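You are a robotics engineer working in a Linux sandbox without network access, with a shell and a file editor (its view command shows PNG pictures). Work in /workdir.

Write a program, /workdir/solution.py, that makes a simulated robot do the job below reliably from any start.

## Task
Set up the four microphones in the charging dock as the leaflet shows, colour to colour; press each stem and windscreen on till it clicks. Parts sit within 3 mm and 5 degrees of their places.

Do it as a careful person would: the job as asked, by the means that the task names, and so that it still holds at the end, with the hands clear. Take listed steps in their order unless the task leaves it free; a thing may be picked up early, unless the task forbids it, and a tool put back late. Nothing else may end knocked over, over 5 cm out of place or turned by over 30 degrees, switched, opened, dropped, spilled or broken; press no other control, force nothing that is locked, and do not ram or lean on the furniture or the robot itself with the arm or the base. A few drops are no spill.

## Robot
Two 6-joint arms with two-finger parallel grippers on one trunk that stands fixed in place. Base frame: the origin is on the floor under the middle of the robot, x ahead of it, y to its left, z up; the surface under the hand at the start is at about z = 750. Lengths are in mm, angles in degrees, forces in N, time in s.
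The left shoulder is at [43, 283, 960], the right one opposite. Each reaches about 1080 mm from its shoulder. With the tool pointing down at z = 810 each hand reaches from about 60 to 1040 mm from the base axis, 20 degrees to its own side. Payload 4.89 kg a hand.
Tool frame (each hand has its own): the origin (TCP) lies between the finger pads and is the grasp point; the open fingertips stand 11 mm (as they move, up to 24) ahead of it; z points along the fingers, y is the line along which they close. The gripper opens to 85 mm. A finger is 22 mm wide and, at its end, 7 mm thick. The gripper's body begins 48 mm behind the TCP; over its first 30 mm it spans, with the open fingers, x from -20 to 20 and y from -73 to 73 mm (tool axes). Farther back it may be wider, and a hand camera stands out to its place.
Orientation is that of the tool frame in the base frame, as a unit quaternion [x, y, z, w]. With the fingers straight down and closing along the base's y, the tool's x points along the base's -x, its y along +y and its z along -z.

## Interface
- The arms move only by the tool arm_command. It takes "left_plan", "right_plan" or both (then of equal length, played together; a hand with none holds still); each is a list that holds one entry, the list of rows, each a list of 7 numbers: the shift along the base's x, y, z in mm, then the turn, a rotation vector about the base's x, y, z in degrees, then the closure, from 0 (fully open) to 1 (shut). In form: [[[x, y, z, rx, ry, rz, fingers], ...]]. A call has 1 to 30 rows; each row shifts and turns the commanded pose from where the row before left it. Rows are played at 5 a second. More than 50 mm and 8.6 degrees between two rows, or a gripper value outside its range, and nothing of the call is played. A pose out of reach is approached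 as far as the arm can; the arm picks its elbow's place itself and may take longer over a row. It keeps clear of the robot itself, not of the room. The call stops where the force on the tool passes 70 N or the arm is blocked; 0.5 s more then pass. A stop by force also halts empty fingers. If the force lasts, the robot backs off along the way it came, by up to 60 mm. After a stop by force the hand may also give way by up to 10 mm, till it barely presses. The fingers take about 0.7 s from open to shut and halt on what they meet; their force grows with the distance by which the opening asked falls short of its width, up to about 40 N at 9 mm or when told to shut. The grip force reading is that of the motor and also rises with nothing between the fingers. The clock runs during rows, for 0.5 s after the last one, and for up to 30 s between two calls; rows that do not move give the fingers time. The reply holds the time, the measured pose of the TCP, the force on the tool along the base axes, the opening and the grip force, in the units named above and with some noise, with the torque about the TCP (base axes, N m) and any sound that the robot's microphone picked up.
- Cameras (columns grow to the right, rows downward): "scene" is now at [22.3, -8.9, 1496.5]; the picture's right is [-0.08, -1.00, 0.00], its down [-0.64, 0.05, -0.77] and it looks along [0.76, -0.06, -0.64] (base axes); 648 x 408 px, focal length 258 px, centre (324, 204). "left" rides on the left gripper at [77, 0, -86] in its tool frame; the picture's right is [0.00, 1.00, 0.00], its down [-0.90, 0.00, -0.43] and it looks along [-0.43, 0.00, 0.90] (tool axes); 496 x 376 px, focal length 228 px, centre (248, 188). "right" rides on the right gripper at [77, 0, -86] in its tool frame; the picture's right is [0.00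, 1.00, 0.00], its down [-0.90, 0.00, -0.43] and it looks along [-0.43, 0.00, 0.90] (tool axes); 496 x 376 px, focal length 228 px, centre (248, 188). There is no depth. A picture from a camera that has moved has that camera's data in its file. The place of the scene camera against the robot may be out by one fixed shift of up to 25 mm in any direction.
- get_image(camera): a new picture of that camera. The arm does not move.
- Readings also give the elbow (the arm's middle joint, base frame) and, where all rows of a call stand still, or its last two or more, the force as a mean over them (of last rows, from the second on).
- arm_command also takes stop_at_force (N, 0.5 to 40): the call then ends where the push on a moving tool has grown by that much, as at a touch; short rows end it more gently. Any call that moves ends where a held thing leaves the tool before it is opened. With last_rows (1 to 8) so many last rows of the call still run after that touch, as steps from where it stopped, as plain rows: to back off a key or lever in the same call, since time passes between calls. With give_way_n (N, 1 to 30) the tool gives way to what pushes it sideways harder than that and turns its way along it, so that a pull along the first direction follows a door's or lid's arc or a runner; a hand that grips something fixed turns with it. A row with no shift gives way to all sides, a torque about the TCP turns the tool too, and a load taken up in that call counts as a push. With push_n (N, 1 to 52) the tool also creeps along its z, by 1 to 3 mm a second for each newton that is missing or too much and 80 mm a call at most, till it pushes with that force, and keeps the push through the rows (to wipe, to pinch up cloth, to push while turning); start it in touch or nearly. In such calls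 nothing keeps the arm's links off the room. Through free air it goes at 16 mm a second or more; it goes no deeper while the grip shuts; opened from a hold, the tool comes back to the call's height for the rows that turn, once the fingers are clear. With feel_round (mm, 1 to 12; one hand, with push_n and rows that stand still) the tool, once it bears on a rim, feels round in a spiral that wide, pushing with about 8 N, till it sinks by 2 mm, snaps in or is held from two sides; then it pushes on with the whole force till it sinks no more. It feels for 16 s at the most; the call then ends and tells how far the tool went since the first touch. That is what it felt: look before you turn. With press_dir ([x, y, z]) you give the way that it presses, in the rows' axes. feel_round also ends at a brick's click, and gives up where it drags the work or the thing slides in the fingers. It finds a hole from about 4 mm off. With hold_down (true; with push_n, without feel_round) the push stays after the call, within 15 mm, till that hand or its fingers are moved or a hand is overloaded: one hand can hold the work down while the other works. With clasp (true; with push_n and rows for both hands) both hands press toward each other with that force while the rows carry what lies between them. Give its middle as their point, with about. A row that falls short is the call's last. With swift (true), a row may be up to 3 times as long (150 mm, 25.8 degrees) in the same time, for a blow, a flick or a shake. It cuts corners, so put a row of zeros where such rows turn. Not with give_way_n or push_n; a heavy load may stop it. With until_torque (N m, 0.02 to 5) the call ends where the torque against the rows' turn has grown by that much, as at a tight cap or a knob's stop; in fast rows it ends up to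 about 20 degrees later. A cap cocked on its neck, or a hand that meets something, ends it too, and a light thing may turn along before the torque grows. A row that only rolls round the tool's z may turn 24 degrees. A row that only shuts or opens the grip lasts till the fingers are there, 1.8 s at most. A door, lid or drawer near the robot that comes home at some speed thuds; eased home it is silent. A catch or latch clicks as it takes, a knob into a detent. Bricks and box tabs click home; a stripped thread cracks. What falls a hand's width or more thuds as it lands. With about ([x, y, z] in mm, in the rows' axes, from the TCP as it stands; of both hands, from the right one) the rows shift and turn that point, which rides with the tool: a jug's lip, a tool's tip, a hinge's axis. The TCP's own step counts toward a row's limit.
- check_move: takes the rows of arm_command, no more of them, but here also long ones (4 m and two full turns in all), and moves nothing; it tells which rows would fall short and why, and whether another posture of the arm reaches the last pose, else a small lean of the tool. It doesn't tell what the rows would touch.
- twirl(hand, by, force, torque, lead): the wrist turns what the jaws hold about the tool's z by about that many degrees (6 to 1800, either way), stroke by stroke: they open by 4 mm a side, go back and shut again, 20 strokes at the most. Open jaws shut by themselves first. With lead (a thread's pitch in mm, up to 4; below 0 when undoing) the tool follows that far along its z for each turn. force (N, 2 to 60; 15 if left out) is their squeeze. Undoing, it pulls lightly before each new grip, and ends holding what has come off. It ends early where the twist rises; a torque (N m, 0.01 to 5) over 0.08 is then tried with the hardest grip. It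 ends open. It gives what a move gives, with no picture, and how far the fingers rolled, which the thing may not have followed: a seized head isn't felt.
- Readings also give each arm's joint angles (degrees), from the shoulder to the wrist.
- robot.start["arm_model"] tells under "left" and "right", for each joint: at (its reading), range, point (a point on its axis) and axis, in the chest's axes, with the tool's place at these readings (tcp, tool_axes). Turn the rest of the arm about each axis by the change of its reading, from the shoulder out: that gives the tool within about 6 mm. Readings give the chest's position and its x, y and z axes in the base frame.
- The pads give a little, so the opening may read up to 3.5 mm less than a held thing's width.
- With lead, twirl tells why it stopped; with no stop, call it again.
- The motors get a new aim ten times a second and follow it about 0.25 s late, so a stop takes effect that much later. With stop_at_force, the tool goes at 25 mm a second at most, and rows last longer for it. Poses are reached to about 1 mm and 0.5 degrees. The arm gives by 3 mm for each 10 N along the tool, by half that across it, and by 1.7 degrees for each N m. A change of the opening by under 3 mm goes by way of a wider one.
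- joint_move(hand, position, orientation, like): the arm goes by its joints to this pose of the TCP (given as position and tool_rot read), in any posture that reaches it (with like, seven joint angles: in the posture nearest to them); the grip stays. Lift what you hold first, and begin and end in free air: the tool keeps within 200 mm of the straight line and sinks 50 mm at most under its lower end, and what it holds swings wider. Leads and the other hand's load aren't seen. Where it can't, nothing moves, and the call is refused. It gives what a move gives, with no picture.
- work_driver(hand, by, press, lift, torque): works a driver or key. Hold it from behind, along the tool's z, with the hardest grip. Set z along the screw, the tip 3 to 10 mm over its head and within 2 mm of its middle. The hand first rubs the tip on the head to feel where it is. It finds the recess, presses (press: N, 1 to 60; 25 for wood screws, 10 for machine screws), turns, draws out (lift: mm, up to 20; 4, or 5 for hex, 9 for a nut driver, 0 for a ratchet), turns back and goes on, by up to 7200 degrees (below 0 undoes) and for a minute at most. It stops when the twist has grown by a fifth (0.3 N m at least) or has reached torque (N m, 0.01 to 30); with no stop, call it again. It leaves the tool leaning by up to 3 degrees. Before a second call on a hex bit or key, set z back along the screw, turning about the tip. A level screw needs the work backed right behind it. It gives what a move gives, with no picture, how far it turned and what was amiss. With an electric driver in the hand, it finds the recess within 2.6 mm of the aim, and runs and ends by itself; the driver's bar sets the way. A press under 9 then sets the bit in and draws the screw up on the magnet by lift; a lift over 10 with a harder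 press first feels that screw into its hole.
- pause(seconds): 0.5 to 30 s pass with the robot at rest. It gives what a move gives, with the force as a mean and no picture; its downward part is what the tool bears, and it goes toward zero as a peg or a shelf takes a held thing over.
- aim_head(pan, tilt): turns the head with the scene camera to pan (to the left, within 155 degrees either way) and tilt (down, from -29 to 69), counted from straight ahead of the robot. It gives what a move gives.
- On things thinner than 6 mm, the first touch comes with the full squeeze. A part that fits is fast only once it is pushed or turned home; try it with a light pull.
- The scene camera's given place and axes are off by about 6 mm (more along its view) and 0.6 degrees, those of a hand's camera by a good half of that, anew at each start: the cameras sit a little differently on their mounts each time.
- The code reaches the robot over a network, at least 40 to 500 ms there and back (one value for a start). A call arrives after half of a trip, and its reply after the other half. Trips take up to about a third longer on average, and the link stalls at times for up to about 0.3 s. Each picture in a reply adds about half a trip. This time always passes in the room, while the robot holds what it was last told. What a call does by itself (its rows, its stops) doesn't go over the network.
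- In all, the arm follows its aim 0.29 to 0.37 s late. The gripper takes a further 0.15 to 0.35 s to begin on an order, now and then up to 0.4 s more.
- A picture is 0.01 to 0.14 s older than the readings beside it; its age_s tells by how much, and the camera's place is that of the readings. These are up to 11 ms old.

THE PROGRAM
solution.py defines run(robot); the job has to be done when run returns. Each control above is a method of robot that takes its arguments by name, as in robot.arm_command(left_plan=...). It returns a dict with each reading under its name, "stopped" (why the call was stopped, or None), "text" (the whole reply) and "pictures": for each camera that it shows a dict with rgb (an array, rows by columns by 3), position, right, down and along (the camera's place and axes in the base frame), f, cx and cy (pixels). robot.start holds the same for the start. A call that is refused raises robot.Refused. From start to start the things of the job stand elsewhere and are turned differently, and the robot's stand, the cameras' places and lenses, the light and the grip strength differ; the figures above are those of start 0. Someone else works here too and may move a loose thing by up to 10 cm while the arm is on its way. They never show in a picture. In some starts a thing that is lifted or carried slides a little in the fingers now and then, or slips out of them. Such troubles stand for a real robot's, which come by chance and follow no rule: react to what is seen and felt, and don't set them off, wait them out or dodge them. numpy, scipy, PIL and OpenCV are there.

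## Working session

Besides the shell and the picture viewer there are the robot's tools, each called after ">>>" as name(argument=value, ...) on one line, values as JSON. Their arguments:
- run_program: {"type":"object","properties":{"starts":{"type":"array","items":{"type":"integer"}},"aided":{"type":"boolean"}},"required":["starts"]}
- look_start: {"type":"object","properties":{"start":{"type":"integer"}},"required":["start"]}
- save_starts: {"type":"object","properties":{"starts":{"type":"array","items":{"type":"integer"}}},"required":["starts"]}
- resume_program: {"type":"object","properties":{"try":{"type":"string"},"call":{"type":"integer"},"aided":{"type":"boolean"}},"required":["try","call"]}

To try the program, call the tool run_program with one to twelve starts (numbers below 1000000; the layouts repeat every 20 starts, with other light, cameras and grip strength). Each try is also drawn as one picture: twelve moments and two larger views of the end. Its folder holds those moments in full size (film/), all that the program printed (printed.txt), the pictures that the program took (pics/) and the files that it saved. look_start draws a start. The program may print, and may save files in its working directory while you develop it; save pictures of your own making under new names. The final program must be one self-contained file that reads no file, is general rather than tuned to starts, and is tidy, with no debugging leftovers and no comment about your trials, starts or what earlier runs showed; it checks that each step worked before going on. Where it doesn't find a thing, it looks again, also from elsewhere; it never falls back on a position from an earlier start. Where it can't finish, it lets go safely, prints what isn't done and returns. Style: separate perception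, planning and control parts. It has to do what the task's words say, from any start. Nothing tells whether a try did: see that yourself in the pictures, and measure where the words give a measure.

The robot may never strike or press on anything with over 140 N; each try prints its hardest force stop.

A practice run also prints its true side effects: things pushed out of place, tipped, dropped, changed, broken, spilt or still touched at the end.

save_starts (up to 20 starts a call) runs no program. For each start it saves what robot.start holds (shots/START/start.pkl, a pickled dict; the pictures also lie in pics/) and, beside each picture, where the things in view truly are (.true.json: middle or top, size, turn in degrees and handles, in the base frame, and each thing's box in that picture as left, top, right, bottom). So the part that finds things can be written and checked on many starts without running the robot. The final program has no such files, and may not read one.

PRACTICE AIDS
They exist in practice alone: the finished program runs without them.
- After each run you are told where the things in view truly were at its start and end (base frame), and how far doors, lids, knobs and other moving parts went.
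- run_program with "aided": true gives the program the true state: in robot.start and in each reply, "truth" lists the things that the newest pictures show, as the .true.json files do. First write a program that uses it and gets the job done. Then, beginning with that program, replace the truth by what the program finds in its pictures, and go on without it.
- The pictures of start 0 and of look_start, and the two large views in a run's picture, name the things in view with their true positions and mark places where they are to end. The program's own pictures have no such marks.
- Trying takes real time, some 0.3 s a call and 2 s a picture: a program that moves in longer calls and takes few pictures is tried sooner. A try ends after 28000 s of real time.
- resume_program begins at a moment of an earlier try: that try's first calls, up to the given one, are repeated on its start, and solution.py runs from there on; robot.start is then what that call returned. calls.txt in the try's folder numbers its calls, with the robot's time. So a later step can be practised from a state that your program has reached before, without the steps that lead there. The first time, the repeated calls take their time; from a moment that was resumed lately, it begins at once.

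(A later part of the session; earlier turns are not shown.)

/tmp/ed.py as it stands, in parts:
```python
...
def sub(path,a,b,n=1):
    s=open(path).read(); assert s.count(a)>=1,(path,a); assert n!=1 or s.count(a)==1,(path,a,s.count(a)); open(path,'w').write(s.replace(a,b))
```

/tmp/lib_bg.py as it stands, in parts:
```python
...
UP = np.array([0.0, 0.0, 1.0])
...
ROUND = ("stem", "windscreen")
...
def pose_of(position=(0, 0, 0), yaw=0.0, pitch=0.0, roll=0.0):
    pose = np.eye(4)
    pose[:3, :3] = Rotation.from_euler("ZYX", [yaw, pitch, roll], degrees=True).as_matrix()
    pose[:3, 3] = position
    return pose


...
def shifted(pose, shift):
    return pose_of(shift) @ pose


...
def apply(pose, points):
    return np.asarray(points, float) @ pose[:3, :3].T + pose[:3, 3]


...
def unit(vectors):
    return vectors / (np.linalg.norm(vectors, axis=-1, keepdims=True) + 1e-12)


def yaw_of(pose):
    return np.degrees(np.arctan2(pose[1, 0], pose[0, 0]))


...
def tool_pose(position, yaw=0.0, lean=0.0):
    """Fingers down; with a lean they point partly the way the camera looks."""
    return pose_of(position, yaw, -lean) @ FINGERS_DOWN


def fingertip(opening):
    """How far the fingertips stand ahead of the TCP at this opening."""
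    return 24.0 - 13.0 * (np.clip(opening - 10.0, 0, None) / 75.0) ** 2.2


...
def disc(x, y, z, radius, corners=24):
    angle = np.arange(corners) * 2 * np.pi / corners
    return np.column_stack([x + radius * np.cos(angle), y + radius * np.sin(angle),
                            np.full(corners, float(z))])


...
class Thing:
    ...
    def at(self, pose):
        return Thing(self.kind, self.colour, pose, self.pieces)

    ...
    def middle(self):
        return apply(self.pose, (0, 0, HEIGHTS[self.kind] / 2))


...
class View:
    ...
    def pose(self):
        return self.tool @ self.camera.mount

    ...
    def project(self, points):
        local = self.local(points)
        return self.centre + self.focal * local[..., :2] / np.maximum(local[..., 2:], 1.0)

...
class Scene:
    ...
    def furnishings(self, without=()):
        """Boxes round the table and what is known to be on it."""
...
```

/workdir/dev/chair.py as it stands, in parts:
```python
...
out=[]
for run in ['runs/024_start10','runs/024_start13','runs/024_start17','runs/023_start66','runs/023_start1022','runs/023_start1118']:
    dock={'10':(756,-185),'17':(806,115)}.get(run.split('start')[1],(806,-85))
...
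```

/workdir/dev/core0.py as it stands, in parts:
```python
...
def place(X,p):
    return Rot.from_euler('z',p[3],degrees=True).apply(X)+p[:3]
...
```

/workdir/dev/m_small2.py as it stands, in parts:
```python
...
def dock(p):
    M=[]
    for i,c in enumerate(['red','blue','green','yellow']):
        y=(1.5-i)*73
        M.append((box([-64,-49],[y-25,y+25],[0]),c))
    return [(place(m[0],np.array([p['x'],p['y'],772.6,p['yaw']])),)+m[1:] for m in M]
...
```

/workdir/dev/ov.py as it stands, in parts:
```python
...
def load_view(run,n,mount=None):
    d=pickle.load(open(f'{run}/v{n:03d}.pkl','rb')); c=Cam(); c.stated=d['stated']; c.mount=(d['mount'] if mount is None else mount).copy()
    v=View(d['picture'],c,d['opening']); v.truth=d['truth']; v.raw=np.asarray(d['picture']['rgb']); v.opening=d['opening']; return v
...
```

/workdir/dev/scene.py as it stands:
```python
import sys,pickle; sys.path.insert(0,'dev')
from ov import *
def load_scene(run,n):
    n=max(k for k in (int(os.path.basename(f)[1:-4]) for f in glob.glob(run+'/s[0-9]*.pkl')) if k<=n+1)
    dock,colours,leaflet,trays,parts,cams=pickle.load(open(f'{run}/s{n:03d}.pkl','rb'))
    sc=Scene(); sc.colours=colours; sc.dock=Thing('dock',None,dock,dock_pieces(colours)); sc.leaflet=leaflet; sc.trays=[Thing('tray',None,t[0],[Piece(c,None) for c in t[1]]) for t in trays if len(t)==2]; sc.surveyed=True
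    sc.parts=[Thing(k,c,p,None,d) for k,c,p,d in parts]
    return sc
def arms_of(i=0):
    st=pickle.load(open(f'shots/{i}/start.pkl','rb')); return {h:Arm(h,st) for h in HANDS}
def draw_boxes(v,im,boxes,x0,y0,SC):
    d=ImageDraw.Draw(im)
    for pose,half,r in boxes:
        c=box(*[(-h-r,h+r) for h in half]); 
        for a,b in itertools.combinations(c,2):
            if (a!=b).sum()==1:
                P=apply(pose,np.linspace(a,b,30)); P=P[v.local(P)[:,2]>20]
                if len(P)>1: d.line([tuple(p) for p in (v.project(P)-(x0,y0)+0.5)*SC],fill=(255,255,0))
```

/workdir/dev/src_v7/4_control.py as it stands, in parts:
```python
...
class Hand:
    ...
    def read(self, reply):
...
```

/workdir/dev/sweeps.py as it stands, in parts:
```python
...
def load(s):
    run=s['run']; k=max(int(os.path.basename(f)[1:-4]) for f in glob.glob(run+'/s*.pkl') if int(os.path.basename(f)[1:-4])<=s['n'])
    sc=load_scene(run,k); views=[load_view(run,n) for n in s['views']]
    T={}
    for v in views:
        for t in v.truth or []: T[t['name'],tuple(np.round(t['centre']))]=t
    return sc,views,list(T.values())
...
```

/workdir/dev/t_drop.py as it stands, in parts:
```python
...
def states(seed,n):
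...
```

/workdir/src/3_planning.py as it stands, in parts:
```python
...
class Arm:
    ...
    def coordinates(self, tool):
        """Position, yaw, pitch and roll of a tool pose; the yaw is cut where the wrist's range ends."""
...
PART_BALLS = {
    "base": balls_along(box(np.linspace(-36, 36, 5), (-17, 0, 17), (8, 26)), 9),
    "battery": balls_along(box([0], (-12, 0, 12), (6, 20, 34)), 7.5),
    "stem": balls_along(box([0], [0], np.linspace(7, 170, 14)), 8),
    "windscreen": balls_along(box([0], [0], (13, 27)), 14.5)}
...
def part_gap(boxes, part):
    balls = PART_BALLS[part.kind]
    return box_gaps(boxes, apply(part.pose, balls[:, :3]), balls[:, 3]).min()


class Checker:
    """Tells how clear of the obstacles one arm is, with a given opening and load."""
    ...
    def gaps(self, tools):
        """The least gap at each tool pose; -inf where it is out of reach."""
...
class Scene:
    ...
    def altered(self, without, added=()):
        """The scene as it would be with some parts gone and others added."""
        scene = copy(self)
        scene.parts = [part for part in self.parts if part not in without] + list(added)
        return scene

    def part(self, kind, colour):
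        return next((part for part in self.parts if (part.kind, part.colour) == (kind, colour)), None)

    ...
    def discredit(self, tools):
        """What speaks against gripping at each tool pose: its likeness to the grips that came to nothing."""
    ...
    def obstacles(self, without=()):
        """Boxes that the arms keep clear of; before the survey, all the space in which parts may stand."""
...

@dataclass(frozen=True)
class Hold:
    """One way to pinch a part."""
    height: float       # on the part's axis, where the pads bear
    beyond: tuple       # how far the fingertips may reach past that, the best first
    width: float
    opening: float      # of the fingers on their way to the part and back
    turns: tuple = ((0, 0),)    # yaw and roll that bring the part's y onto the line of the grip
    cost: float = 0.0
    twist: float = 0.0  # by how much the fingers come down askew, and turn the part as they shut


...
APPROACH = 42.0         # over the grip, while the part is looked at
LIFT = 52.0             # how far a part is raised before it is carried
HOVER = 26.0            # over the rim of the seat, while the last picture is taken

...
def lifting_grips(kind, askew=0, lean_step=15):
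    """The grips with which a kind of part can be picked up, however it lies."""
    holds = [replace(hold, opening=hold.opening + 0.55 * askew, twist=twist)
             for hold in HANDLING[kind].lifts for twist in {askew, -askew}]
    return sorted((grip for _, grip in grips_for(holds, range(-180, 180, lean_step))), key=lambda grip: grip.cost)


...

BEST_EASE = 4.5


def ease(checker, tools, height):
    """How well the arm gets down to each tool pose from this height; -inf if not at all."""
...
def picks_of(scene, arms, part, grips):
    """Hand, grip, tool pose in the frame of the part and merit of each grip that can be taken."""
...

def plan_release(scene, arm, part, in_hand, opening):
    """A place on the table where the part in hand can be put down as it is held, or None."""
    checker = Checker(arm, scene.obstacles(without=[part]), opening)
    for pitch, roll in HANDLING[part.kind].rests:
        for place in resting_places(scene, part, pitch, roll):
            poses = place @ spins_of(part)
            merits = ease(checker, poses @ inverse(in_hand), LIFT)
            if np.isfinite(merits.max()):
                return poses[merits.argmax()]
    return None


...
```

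```bash
cd /workdir; export OMP_NUM_THREADS=1 OPENBLAS_NUM_THREADS=1; python3 - <<'E'
import sys; sys.path.insert(0,'dev')
from ed import sub
P='src/3_planning.py'; J='src/5_job.py'
sub(P,'''def plan_release(scene''','''def touches_of(part):
    """Tool poses in which the shut fingertips are just over a part."""
    balls = PART_BALLS[part.kind]
    tops = apply(part.pose, balls[:, :3]) + np.outer(balls[:, 3] + 2, UP)
    tools = [tool_pose((0, 0, 0), yaw, lean) @ pose_of((-10 * np.sign(lean), 0, -fingertip(0)))
             for yaw in range(-180, 180, 15) for lean in range(-45, 46, 15)]
    return np.concatenate([shifted(np.array(tools), top) for top in tops])


def plan_drag(scene, arms, part):
    """How a part can be drawn by a touch on its top to where it can be gripped: hand, touch and shift; or None."""
    others, touches = scene.obstacles(without=[part]), touches_of(part)
    merits = {hand: ease(Checker(arm, scene.obstacles(), 0), touches, APPROACH) - scene.discredit(touches)
              - np.linalg.norm(touches[:, :2, 3] - part.middle[:2], axis=1) / 100 for hand, arm in arms.items()}
    rolls = part.kind in ROUND and abs(part.pose[2, 2]) < 0.7      # then it follows only along its axis
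    directions = np.outer((1, -1), unit(part.pose[:3, 2] * (1, 1, 0))) if rolls else disc(0, 0, 0, 1, 8)
    least_room = min(part_gap(others, part), 0) - 3
    for length, direction in itertools.product(DRAGS, directions):
        shifts = np.outer(np.linspace(0, length, 7), direction)
        places = [part.at(shifted(part.pose, shift)) for shift in shifts]
        if min(part_gap(others, place) for place in places) < least_room:
            continue
        options = []
        for hand, arm in arms.items():
            free = np.flatnonzero(np.isfinite(merits[hand]))
            for shift in [*(shifts - 6 * UP), shifts[-1] + APPROACH * UP]:
                free = free[Checker(arm, others, 0).gaps(shifted(touches[free], shift)) >= 0]
            options += [(merits[hand][index], hand, index) for index in free]
        if options and any(picks_of(scene.altered([part], places[-1:]), arms, places[-1], lifting_grips(part.kind))):
            _, hand, index = max(options)
            return hand, touches[index], shifts[-1]
    return None


def plan_release(scene''')
sub(P,'''HOVER = 26.0 ''','''DRAGS = (30, 60, 100)   # how far a part may be drawn along the table, the least first
HOVER = 26.0 ''')
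E
./build.sh; cat > dev/t_drag.py <<'E'
import sys; sys.path.insert(0,'dev')
from t_drop import *
from scene import load_scene,arms_of
def rep(tag,sc,arms,p):
    t=time.time(); r=plan_drag(sc,arms,p)
    n={h:int(np.isfinite(ease(Checker(a,sc.obstacles(),0),touches_of(p),APPROACH)).sum()) for h,a in arms.items()}
    print(tag,p,(p.middle-sc.dock.pose[:3,3]).round(),p.pose[:3,2].round(1),n,r and (r[0],arms[r[0]].coordinates(r[1]).round(),r[2].round()),round(time.time()-t),'s',flush=True)
if sys.argv[1]=='real':
    for n in (228,587):
        sc=load_scene('runs/024_start13',n); rep(n,sc,arms_of(13),sc.part('stem','yellow'))
else:
    K={int(l.split()[1]) for l in open(sys.argv[2])}
    for k,i,sc,arms,p,seat,lev in states(int(sys.argv[1]),max(K)+1):
        if k in K: rep((k,i),sc,arms,p)
E
(python3 dev/t_drag.py real; python3 dev/t_drag.py 11 /tmp/n1.txt) > /tmp/d1.txt 2>&1 & python3 dev/t_drag.py 12 /tmp/n2.txt; wait; cat /tmp/d1.txt
```

```text
(35, 15) blue stem [158. 112. -14.] [-0.3 -1.   0. ] {'left': 69, 'right': 0} ('left', array([973.,  79., 792., 105.,  45.,   0.]), array([-26., -96.,   0.])) 3 s
(141, 0) blue stem [154. 189. -14.] [ 0.1 -1.   0. ] {'left': 209, 'right': 0} ('left', array([962., 109., 794., -30., -15.,  -0.]), array([-13.,  99.,  -0.])) 4 s
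(342, 14) green windscreen [10. 84. 39.] [ 0.7 -0.7  0. ] {'left': 2, 'right': 1} None 0 s
(365, 18) yellow stem [ 71.  13. -14.] [-0. -1.  0.] {'left': 46, 'right': 922} ('right', array([877., -66., 792.,   0.,   0.,   0.]), array([  -3., -100.,    0.])) 7 s
(429, 9) blue stem [56. 47.  8.] [-0. -1.  0.] {'left': 450, 'right': 465} None 5 s
(471, 2) blue stem [-81. -16. -14.] [ 0. -1.  0.] {'left': 1314, 'right': 1462} None 15 s
(473, 7) blue stem [119. 174. -14.] [ 1. -0.  0.] {'left': 126, 'right': 0} None 1 s
(480, 7) blue stem [ 64.  22. -14.] [-0.  1.  0.] {'left': 45, 'right': 90} None 4 s
(484, 7) red battery [301. 319. -15.] [-0.9  0.4  0. ] {'left': 0, 'right': 0} None 0 s
(532, 14) green stem [140. 134. -14.] [0.1 1.  0. ] {'left': 4, 'right': 17} None 2 s
(537, 16) blue windscreen [110. 157.  -7.] [-1.   0.3  0. ] {'left': 74, 'right': 0} None 1 s
228 yellow stem [-79. 167. -14.] [-1. -0.  0.] {'left': 0, 'right': 0} None 1 s
587 yellow stem [-79. 168. -14.] [-1. -0.  0.] {'left': 0, 'right': 0} None 1 s
(26, 11) blue windscreen [121. 145.  -7.] [-1.   0.2  0. ] {'left': 71, 'right': 0} None 2 s
(76, 18) yellow windscreen [-53. 165.  -1.] [0. 0. 1.] {'left': 102, 'right': 71} ('right', array([757.,  80., 820.,   0., -15.,   0.]), array([-30.,   0.,   0.])) 1 s
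(90, 12) blue stem [125. 100. -14.] [-0.7 -0.7  0. ] {'left': 156, 'right': 13} None 1 s
(115, 9) blue stem [ 55. -66.   8.] [ 0. -1.  0.] {'left': 38, 'right': 335} ('right', array([ 863., -216.,  816.,  -75.,   15.,    0.]), array([  1., -30.,   0.])) 2 s
(199, 11) green stem [  71. -171.  -14.] [1.  0.1 0. ] {'left': 13, 'right': 922} None 5 s
(260, 1) red windscreen [ 78. 143.  -7.] [-0.5  0.8  0. ] {'left': 52, 'right': 26} ('left', array([883., -38., 807., -30., -15.,  -0.]), array([ 16., -25.,  -0.])) 0 s
(261, 4) red stem [ -8. 161. -14.] [ 1.  -0.1  0. ] {'left': 1080, 'right': 667} ('right', array([792.,  76., 792.,   0.,   0.,   0.]), array([-60.,   4.,  -0.])) 9 s
(380, 6) red windscreen [141. 179.  -1.] [0. 0. 1.] {'left': 38, 'right': 0} ('left', array([944.,  94., 820.,   0., -30.,   0.]), array([30.,  0.,  0.])) 0 s
(553, 0) blue stem [ 29. 175. -14.] [-1.  -0.2  0. ] {'left': 50, 'right': 16} None 3 s
```

```bash
cd /workdir; export OMP_NUM_THREADS=1 OPENBLAS_NUM_THREADS=1; python3 - <<'E'
import sys; sys.path.insert(0,'dev')
from scene import *
np.set_printoptions(suppress=True,linewidth=200)
sc=load_scene('runs/024_start13',587); p=sc.part('stem','yellow'); arms=arms_of(13)
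print(p.pose.round(2))
for b in sc.obstacles([p]):
    g=part_gap([b],p)
    if g<30: print(b[0][:3,3].round(1),round(yaw_of(b[0]),1),b[1],b[2],round(g,1))
T=touches_of(p)
for h,a in arms.items():
    g=Checker(a,sc.obstacles(),0).gaps(T); print(h,np.sort(g)[-5:], np.sort(Checker(a,sc.obstacles([p]),0).gaps(T))[-5:])
E
ls runs/024_start13/pics | tail -30 | head -12; ls runs/024_start13/v5*
```

```text
[[  0.     0.01  -1.   814.54]
 [ -0.14  -0.99  -0.01  83.14]
 [ -0.99   0.14   0.   757.24]
 [  0.     0.     0.     1.  ]]
[1300.     0.   698.9] 0.0 [ 950. 1200.   50.] 0.0 0.4
[799.4 -85.  759.9] -0.1 [ 62. 148.  11.] 0.0 11.6
[787.2 149.9 760.2] -0.4 [145.  62.  10.] 0.0 -3.3
[786.9 102.9 778.2] -0.4 [145.  17.   8.] 0.0 5.2
[805.6  24.7 778.4] 0.5 [44. 25. 17.] 0 25.7
left [-1.34103503 -1.16034238 -1.16034238 -0.97952818 -0.97952818] [-1.34103503 -1.16034238 -1.16034238 -0.97952818 -0.97952818]
right [-1.34103503 -1.16034238 -1.16034238 -0.97952818 -0.97952818] [-1.34103503 -1.16034238 -1.16034238 -0.97952818 -0.97952818]
620_right.json
620_right.png
622_right.json
622_right.png
624_right.json
624_right.png
628_left.json
628_left.png
630_left.json
630_left.png
632_left.json
632_left.png
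runs/024_start13/v501.pkl
runs/024_start13/v503.pkl
runs/024_start13/v505.pkl
runs/024_start13/v507.pkl
runs/024_start13/v510.pkl
runs/024_start13/v512.pkl
runs/024_start13/v514.pkl
runs/024_start13/v516.pkl
runs/024_start13/v519.pkl
runs/024_start13/v521.pkl
runs/024_start13/v523.pkl
runs/024_start13/v525.pkl
runs/024_start13/v527.pkl
runs/024_start13/v529.pkl
runs/024_start13/v531.pkl
runs/024_start13/v533.pkl
runs/024_start13/v536.pkl
runs/024_start13/v538.pkl
runs/024_start13/v540.pkl
runs/024_start13/v542.pkl
runs/024_start13/v545.pkl
runs/024_start13/v547.pkl
runs/024_start13/v549.pkl
runs/024_start13/v551.pkl
runs/024_start13/v554.pkl
runs/024_start13/v556.pkl
runs/024_start13/v558.pkl
runs/024_start13/v560.pkl
runs/024_start13/v563.pkl
runs/024_start13/v565.pkl
runs/024_start13/v567.pkl
runs/024_start13/v569.pkl
runs/024_start13/v572.pkl
runs/024_start13/v574.pkl
runs/024_start13/v576.pkl
runs/024_start13/v578.pkl
runs/024_start13/v581.pkl
runs/024_start13/v583.pkl
runs/024_start13/v585.pkl
runs/024_start13/v587.pkl
runs/024_start13/v589.pkl
runs/024_start13/v591.pkl
runs/024_start13/v593.pkl
runs/024_start13/v595.pkl
```

```bash
cd /workdir; export OMP_NUM_THREADS=1 OPENBLAS_NUM_THREADS=1; python3 - <<'E'
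import sys; sys.path.insert(0,'dev')
from ed import sub
P='src/3_planning.py'; J='src/5_job.py'
sub(P,'''    tools = [tool_pose((0, 0, 0), yaw, lean) @ pose_of((-10 * np.sign(lean), 0, -fingertip(0)))
             for yaw in range(-180, 180, 15) for lean in range(-45, 46, 15)]
''','''    tools = [tool_pose((0, 0, 0), yaw, lean) @ pose_of((-10 * np.sign(lean), aside, -fingertip(0)))
             for yaw, lean, aside in itertools.product(range(-180, 180, 15), range(-45, 46, 15), (0, 3.5, -3.5))]
''')
sub(P,'''DRAGS = (30, 60, 100)   # how''','''DRAGS = (30, 60, 100, 150)      # how''')
E
./build.sh; (python3 dev/t_drag.py real; python3 dev/t_drag.py 11 /tmp/n1.txt) > /tmp/d1.txt 2>&1 & python3 dev/t_drag.py 12 /tmp/n2.txt; wait; cat /tmp/d1.txt
```

```text
(35, 15) blue stem [158. 112. -14.] [-0.3 -1.   0. ] {'left': 211, 'right': 0} ('left', array([973.,  79., 792., 105.,  45.,   0.]), array([-26., -96.,   0.])) 4 s
(141, 0) blue stem [154. 189. -14.] [ 0.1 -1.   0. ] {'left': 623, 'right': 0} ('left', array([961., 106., 794., -30., -15.,  -0.]), array([-13.,  99.,  -0.])) 6 s
(342, 14) green windscreen [10. 84. 39.] [ 0.7 -0.7  0. ] {'left': 4, 'right': 2} None 0 s
(365, 18) yellow stem [ 71.  13. -14.] [-0. -1.  0.] {'left': 137, 'right': 2639} ('right', array([877., -69., 792.,   0.,   0.,   0.]), array([  -3., -100.,    0.])) 16 s
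(429, 9) blue stem [56. 47.  8.] [-0. -1.  0.] {'left': 1259, 'right': 1358} ('right', array([868.,  16., 816., -75.,  30.,   0.]), array([  -5., -150.,    0.])) 12 s
(471, 2) blue stem [-81. -16. -14.] [ 0. -1.  0.] {'left': 3683, 'right': 4124} None 38 s
(473, 7) blue stem [119. 174. -14.] [ 1. -0.  0.] {'left': 392, 'right': 0} None 2 s
(480, 7) blue stem [ 64.  22. -14.] [-0.  1.  0.] {'left': 162, 'right': 331} None 6 s
(484, 7) red battery [301. 319. -15.] [-0.9  0.4  0. ] {'left': 0, 'right': 0} None 0 s
(532, 14) green stem [140. 134. -14.] [0.1 1.  0. ] {'left': 14, 'right': 48} ('right', array([941., -80., 794.,  75., -15.,   0.]), array([ -3., -30.,  -0.])) 2 s
(537, 16) blue windscreen [110. 157.  -7.] [-1.   0.3  0. ] {'left': 226, 'right': 0} None 1 s
228 yellow stem [-79. 167. -14.] [-1. -0.  0.] {'left': 0, 'right': 0} None 3 s
587 yellow stem [-79. 168. -14.] [-1. -0.  0.] {'left': 0, 'right': 0} None 3 s
(26, 11) blue windscreen [121. 145.  -7.] [-1.   0.2  0. ] {'left': 216, 'right': 0} None 3 s
(76, 18) yellow windscreen [-53. 165.  -1.] [0. 0. 1.] {'left': 308, 'right': 215} ('right', array([757.,  80., 820.,   0., -15.,   0.]), array([-30.,   0.,   0.])) 2 s
(90, 12) blue stem [125. 100. -14.] [-0.7 -0.7  0. ] {'left': 465, 'right': 33} None 1 s
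(115, 9) blue stem [ 55. -66.   8.] [ 0. -1.  0.] {'left': 78, 'right': 1017} ('right', array([ 867., -171.,  816.,  -60.,   30.,    0.]), array([  1., -30.,   0.])) 4 s
(199, 11) green stem [  71. -171.  -14.] [1.  0.1 0. ] {'left': 26, 'right': 2528} None 13 s
(260, 1) red windscreen [ 78. 143.  -7.] [-0.5  0.8  0. ] {'left': 157, 'right': 79} ('left', array([885., -35., 807., -30., -15.,  -0.]), array([ 16., -25.,  -0.])) 1 s
(261, 4) red stem [ -8. 161. -14.] [ 1.  -0.1  0. ] {'left': 3146, 'right': 1920} ('right', array([792.,  76., 792.,   0.,   0.,   0.]), array([-60.,   4.,  -0.])) 20 s
(380, 6) red windscreen [141. 179.  -1.] [0. 0. 1.] {'left': 118, 'right': 0} ('left', array([944.,  94., 820.,   0., -30.,   0.]), array([30.,  0.,  0.])) 0 s
(553, 0) blue stem [ 29. 175. -14.] [-1.  -0.2  0. ] {'left': 208, 'right': 40} ('right', array([753.,  73., 794.,  30., -30.,   0.]), array([-148.,  -23.,    0.])) 6 s
```

```bash
cd /workdir; export OMP_NUM_THREADS=1 OPENBLAS_NUM_THREADS=1; python3 - <<'E'
import sys; sys.path.insert(0,'dev')
from scene import *
sc=load_scene('runs/024_start13',587); p=sc.part('stem','yellow')
ims=[]
for n in (572,574,576,578):
    v=load_view(f'runs/024_start13/v{n}.pkl')
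    v=v[0] if isinstance(v,tuple) else v
    c=v.project(p.middle[None])[0]; x0,y0=int(c[0]-80),int(c[1]-60); SC=4
    im=Image.fromarray(np.uint8(pickle.load(open(f'runs/024_start13/v{n}.pkl','rb'))['picture']['rgb'])).crop((x0,y0,x0+160,y0+120)).resize((640,480),Image.BICUBIC)
    if n in (574,578): draw_boxes(v,im,sc.furnishings([p])[3:10],x0,y0,SC)
    ims.append(im)
S=Image.new('RGB',(1280,960)); [S.paste(im,(i%2*640,i//2*480)) for i,im in enumerate(ims)]; S.save('/tmp/a.png')
E
```

```text
Traceback (most recent call last):
  File "<stdin>", line 6, in <module>
TypeError: load_view() missing 1 required positional argument: 'n'
```

View /tmp/a.png

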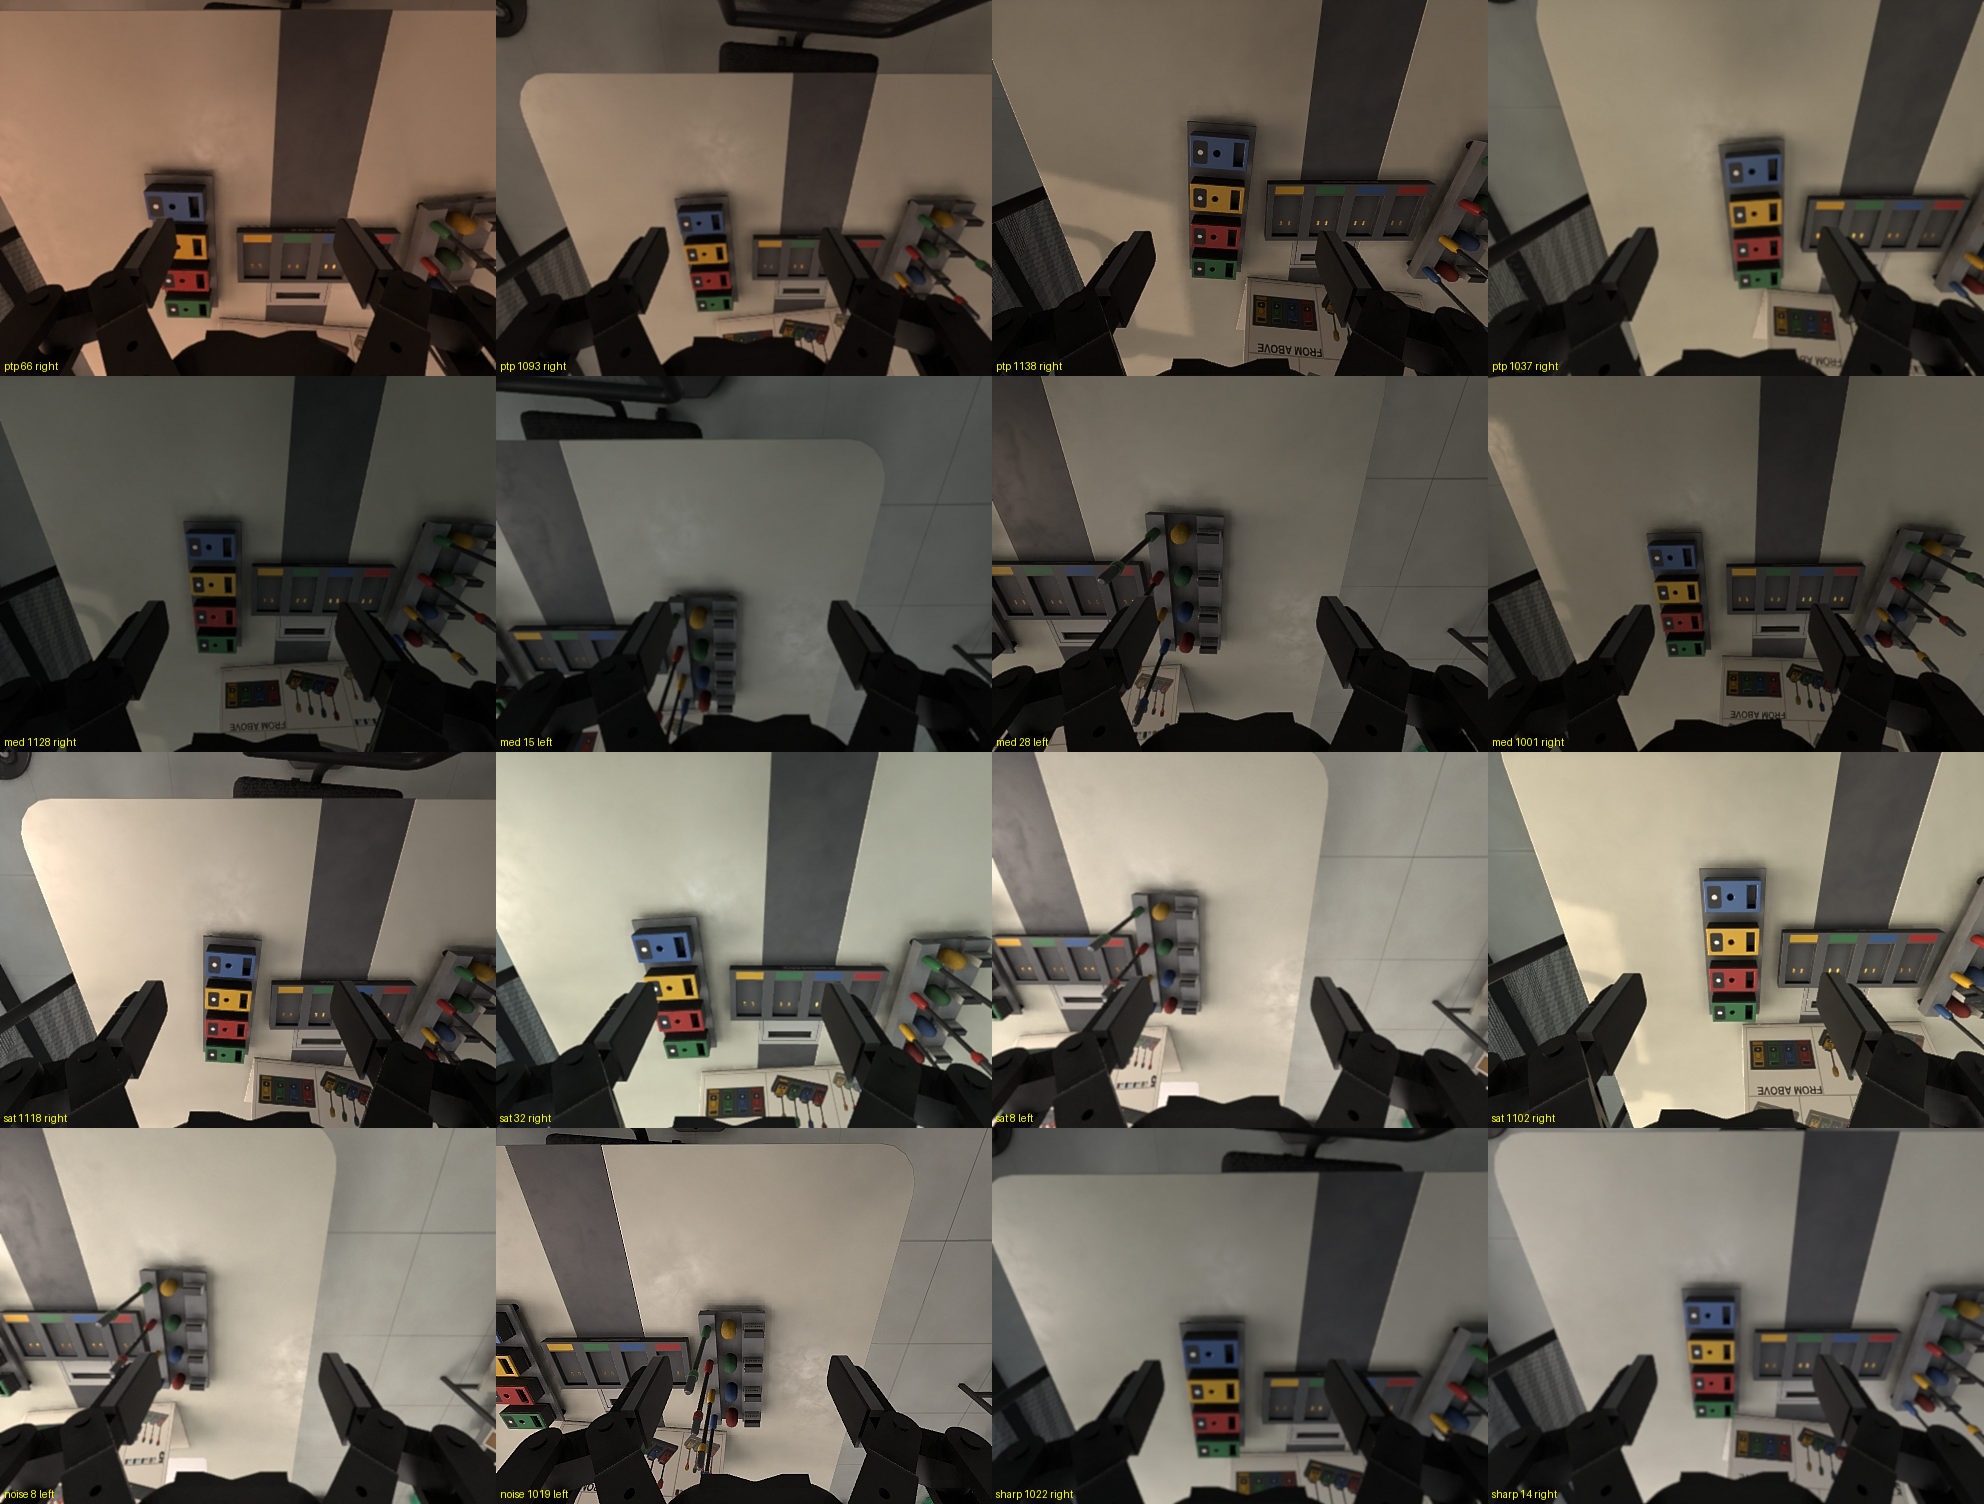

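```bash
cd /workdir; export OMP_NUM_THREADS=1 OPENBLAS_NUM_THREADS=1; sed -n 1,14p dev/ov.py; python3 - <<'E'
import sys; sys.path.insert(0,'dev')
from scene import *
sc=load_scene('runs/024_start13',587); p=sc.part('stem','yellow')
ims=[]
for n in (572,574,576,578):
    v=load_view('runs/024_start13',n)
    v=v[0] if isinstance(v,tuple) else v
    c=v.project(p.middle[None])[0]; x0,y0=int(c[0]-80),int(c[1]-60); SC=4
    im=Image.fromarray(np.uint8(pickle.load(open(f'runs/024_start13/v{n}.pkl','rb'))['picture']['rgb'])).crop((x0,y0,x0+160,y0+120)).resize((640,480),Image.BICUBIC)
    if n in (574,578): draw_boxes(v,im,sc.furnishings([p])[3:10],x0,y0,SC)
    ims.append(im)
S=Image.new('RGB',(1280,960)); [S.paste(im,(i%2*640,i//2*480)) for i,im in enumerate(ims)]; S.save('/tmp/b.png')
E
```

```text
"""overlay of saved fits: ov.py run out name1 name2 ... ; options via env SC (scale), W (crop half size)"""
import sys,pickle,os,glob; sys.path.insert(0,'dev')
from lib import *
from PIL import Image, ImageDraw
class Cam: pass
def load_view(run,n,mount=None):
    d=pickle.load(open(f'{run}/v{n:03d}.pkl','rb')); c=Cam(); c.stated=d['stated']; c.mount=(d['mount'] if mount is None else mount).copy()
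    v=View(d['picture'],c,d['opening']); v.truth=d['truth']; v.raw=np.asarray(d['picture']['rgb']); v.opening=d['opening']; return v
def mk(kind,colour,pose):
    return Thing(kind,colour,pose,dock_pieces(['red','blue','green','yellow']) if kind=='dock' else None)
def load_fit(run,name):
    f=pickle.load(open(f'{run}/{name}.pkl','rb'))
    f['vs']=[load_view(run,n,f['mount']) for n in f['views']]
    f['oth']=[mk(*o) for o in f['others']]; f['thing']=mk(f['kind'],f['colour'],f['pose']); return f
```

View /tmp/b.png

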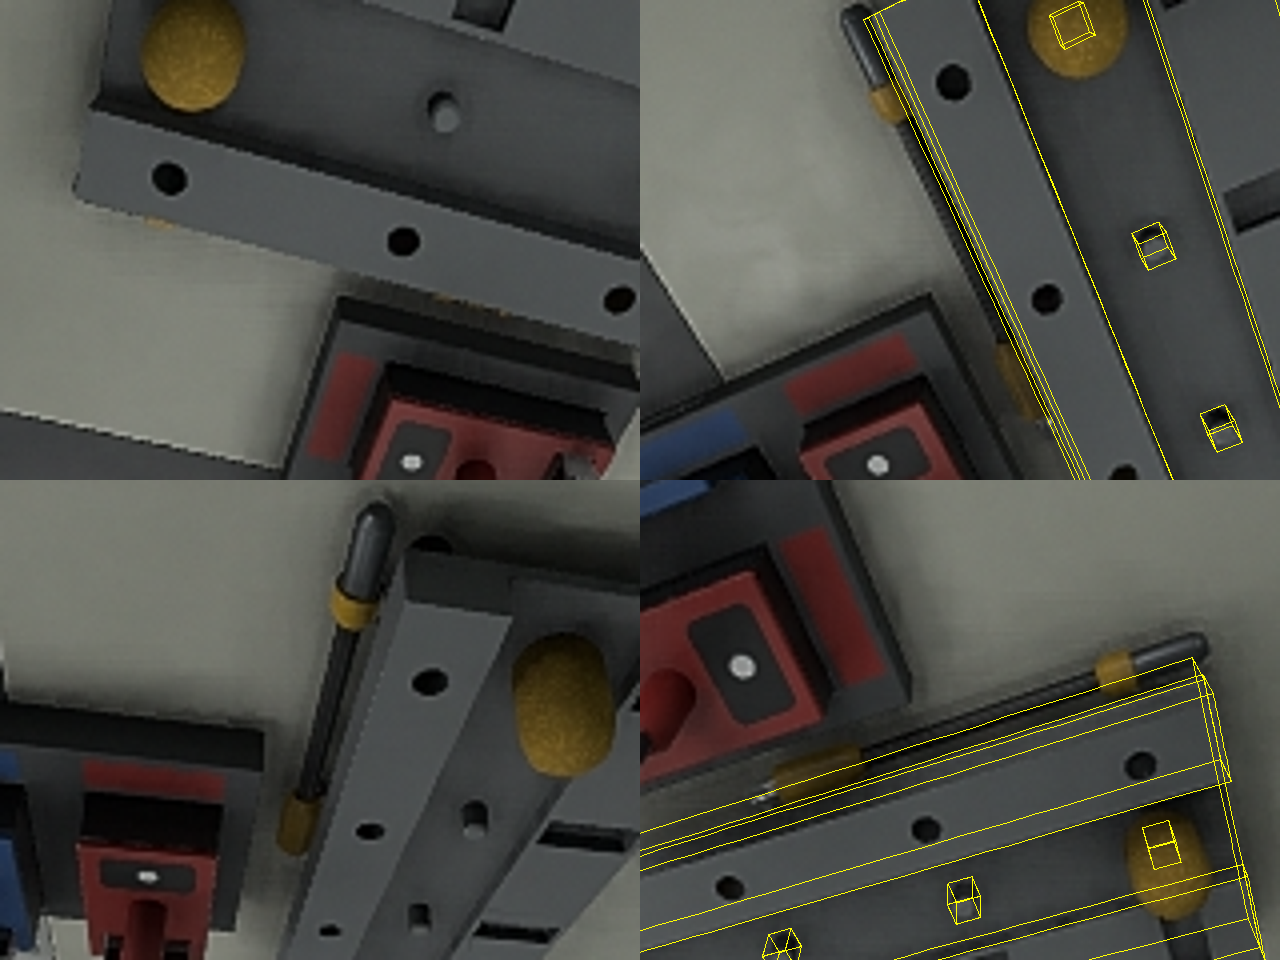

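```bash
cd /workdir; export OMP_NUM_THREADS=1 OPENBLAS_NUM_THREADS=1; python3 - <<'E'
import sys,re; sys.path.insert(0,'dev')
from ed import sub
P='src/3_planning.py'; J='src/5_job.py'; C='src/4_control.py'
s=open(P).read()
a=s.index('def touches_of(part):'); b=s.index('def plan_release(')
s=s[:a]+'''def touches_of(part):
    """Tool poses in which the shut fingertips are just over a part."""
    balls = PART_BALLS[part.kind][::2]
    tops = apply(part.pose, balls[:, :3]) + np.outer(balls[:, 3] + 2, UP)
    heading = np.degrees(np.arctan2(part.pose[1, 2], part.pose[0, 2]))
    tools = [tool_pose((0, 0, 0), heading + yaw, lean) @ pose_of(roll=roll)
             @ pose_of((-10 * np.sign(lean), roll / 3, -fingertip(0)))
             for yaw, lean, roll in itertools.product(range(0, 360, 15), range(-45, 46, 15), (0, 18, -18))]
    return np.concatenate([shifted(np.array(tools), top) for top in tops])


def plan_drag(scene, arms, part):
    """How a part can be drawn by a touch on its top to where it can be gripped, or None."""
    others, touches = scene.obstacles(without=[part]), touches_of(part)
    doubts = scene.discredit(touches) + np.linalg.norm(touches[:, :2, 3] - part.middle[:2], axis=1) / 100
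    merits = {hand: ease(Checker(arm, scene.obstacles(), 0), touches, APPROACH) - doubts for hand, arm in arms.items()}
    rolls = part.kind in ROUND and abs(part.pose[2, 2]) < 0.7       # then it follows only along its axis
    directions = np.outer((1, -1), unit(part.pose[:3, 2] * (1, 1, 0))) if rolls else disc(0, 0, 0, 1, 8)
    least_room = min(part_gap(others, part), 0) - 3
    for length, direction in itertools.product(DRAGS, directions):
        shifts = np.outer(np.linspace(0, length, 7), direction)
        places = [part.at(shifted(part.pose, shift)) for shift in shifts]
        if min(part_gap(others, place) for place in places) < least_room:
            continue
        drags = []
        for hand, arm in arms.items():
            free = np.flatnonzero(np.isfinite(merits[hand]))
            for shift in [*(shifts - 6 * UP), shifts[-1] + APPROACH * UP]:
                free = free[Checker(arm, others, 0).gaps(shifted(touches[free], shift)) >= 0]
            drags += [Drag(hand, touches[index], shifts[-1], merits[hand][index]) for index in free]
        if drags and any(picks_of(scene.altered([part], places[-1:]), arms, places[-1], lifting_grips(part.kind))):
            return max(drags, key=lambda drag: drag.merit)
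    return None


'''+s[b:]
open(P,'w').write(s)
sub(P,'''BEST_EASE = 4.5
''','''@dataclass
class Drag:
    """How one hand draws a part out of a tight place."""
    hand: str
    touch: np.ndarray   # the tool's pose just over the part
    shift: np.ndarray
    merit: float


BEST_EASE = 4.5
''')
E
sed -i 's/r and (r\[0\],arms\[r\[0\]\].coordinates(r\[1\]).round(),r\[2\].round())/r and (r.hand,arms[r.hand].coordinates(r.touch).round(),r.shift.round())/' dev/t_drag.py
./build.sh; (python3 dev/t_drag.py real; python3 dev/t_drag.py 11 /tmp/n1.txt) > /tmp/d1.txt 2>&1 & python3 dev/t_drag.py 12 /tmp/n2.txt; wait; cat /tmp/d1.txt
```

```text
(35, 15) blue stem [158. 112. -14.] [-0.3 -1.   0. ] {'left': 94, 'right': 0} ('left', array([976.,  91., 792., 105.,  45.,   0.]), array([-26., -96.,   0.])) 3 s
(141, 0) blue stem [154. 189. -14.] [ 0.1 -1.   0. ] {'left': 227, 'right': 0} ('left', array([962., 109., 794., -22., -15.,   0.]), array([-13.,  99.,  -0.])) 4 s
(342, 14) green windscreen [10. 84. 39.] [ 0.7 -0.7  0. ] {'left': 4, 'right': 3} None 0 s
(365, 18) yellow stem [ 71.  13. -14.] [-0. -1.  0.] {'left': 27, 'right': 592} ('right', array([880., -66., 794.,  -2., -15.,  -0.]), array([  -3., -100.,    0.])) 6 s
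(429, 9) blue stem [56. 47.  8.] [-0. -1.  0.] {'left': 328, 'right': 322} ('right', array([874., -37., 813.,  73., -30.,  18.]), array([  -5., -150.,    0.])) 6 s
(471, 2) blue stem [-81. -16. -14.] [ 0. -1.  0.] {'left': 1275, 'right': 1452} None 18 s
(473, 7) blue stem [119. 174. -14.] [ 1. -0.  0.] {'left': 81, 'right': 0} None 1 s
(480, 7) blue stem [ 64.  22. -14.] [-0.  1.  0.] {'left': 37, 'right': 99} None 4 s
(484, 7) red battery [301. 319. -15.] [-0.9  0.4  0. ] {'left': 0, 'right': 0} None 0 s
(532, 14) green stem [140. 134. -14.] [0.1 1.  0. ] {'left': 5, 'right': 28} None 1 s
(537, 16) blue windscreen [110. 157.  -7.] [-1.   0.3  0. ] {'left': 82, 'right': 0} None 1 s
228 yellow stem [-79. 167. -14.] [-1. -0.  0.] {'left': 33, 'right': 41} ('left', array([656.,  69., 790.,   0., -30.,  18.]), array([-30.,  -0.,   0.])) 2 s
587 yellow stem [-79. 168. -14.] [-1. -0.  0.] {'left': 96, 'right': 110} ('left', array([737.,  69., 790.,   0., -15.,  18.]), array([-30.,  -0.,   0.])) 2 s
(26, 11) blue windscreen [121. 145.  -7.] [-1.   0.2  0. ] {'left': 68, 'right': 0} None 2 s
(76, 18) yellow windscreen [-53. 165.  -1.] [0. 0. 1.] {'left': 0, 'right': 0} None 0 s
(90, 12) blue stem [125. 100. -14.] [-0.7 -0.7  0. ] {'left': 148, 'right': 8} None 1 s
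(115, 9) blue stem [ 55. -66.   8.] [ 0. -1.  0.] {'left': 37, 'right': 313} ('right', array([ 875., -147.,  813.,   62.,  -15.,   18.]), array([  1., -30.,   0.])) 2 s
(199, 11) green stem [  71. -171.  -14.] [1.  0.1 0. ] {'left': 16, 'right': 668} None 5 s
(260, 1) red windscreen [ 78. 143.  -7.] [-0.5  0.8  0. ] {'left': 63, 'right': 4} ('left', array([887., -44., 807., -72., -30.,  -0.]), array([ 16., -25.,  -0.])) 0 s
(261, 4) red stem [ -8. 161. -14.] [ 1.  -0.1  0. ] {'left': 704, 'right': 520} ('left', array([792.,  76., 792.,  -3.,   0.,   0.]), array([-60.,   4.,  -0.])) 7 s
(380, 6) red windscreen [141. 179.  -1.] [0. 0. 1.] {'left': 0, 'right': 0} None 0 s
(553, 0) blue stem [ 29. 175. -14.] [-1.  -0.2  0. ] {'left': 44, 'right': 14} ('left', array([764.,  78., 794.,  24., -30.,   0.]), array([-148.,  -23.,    0.])) 4 s
```

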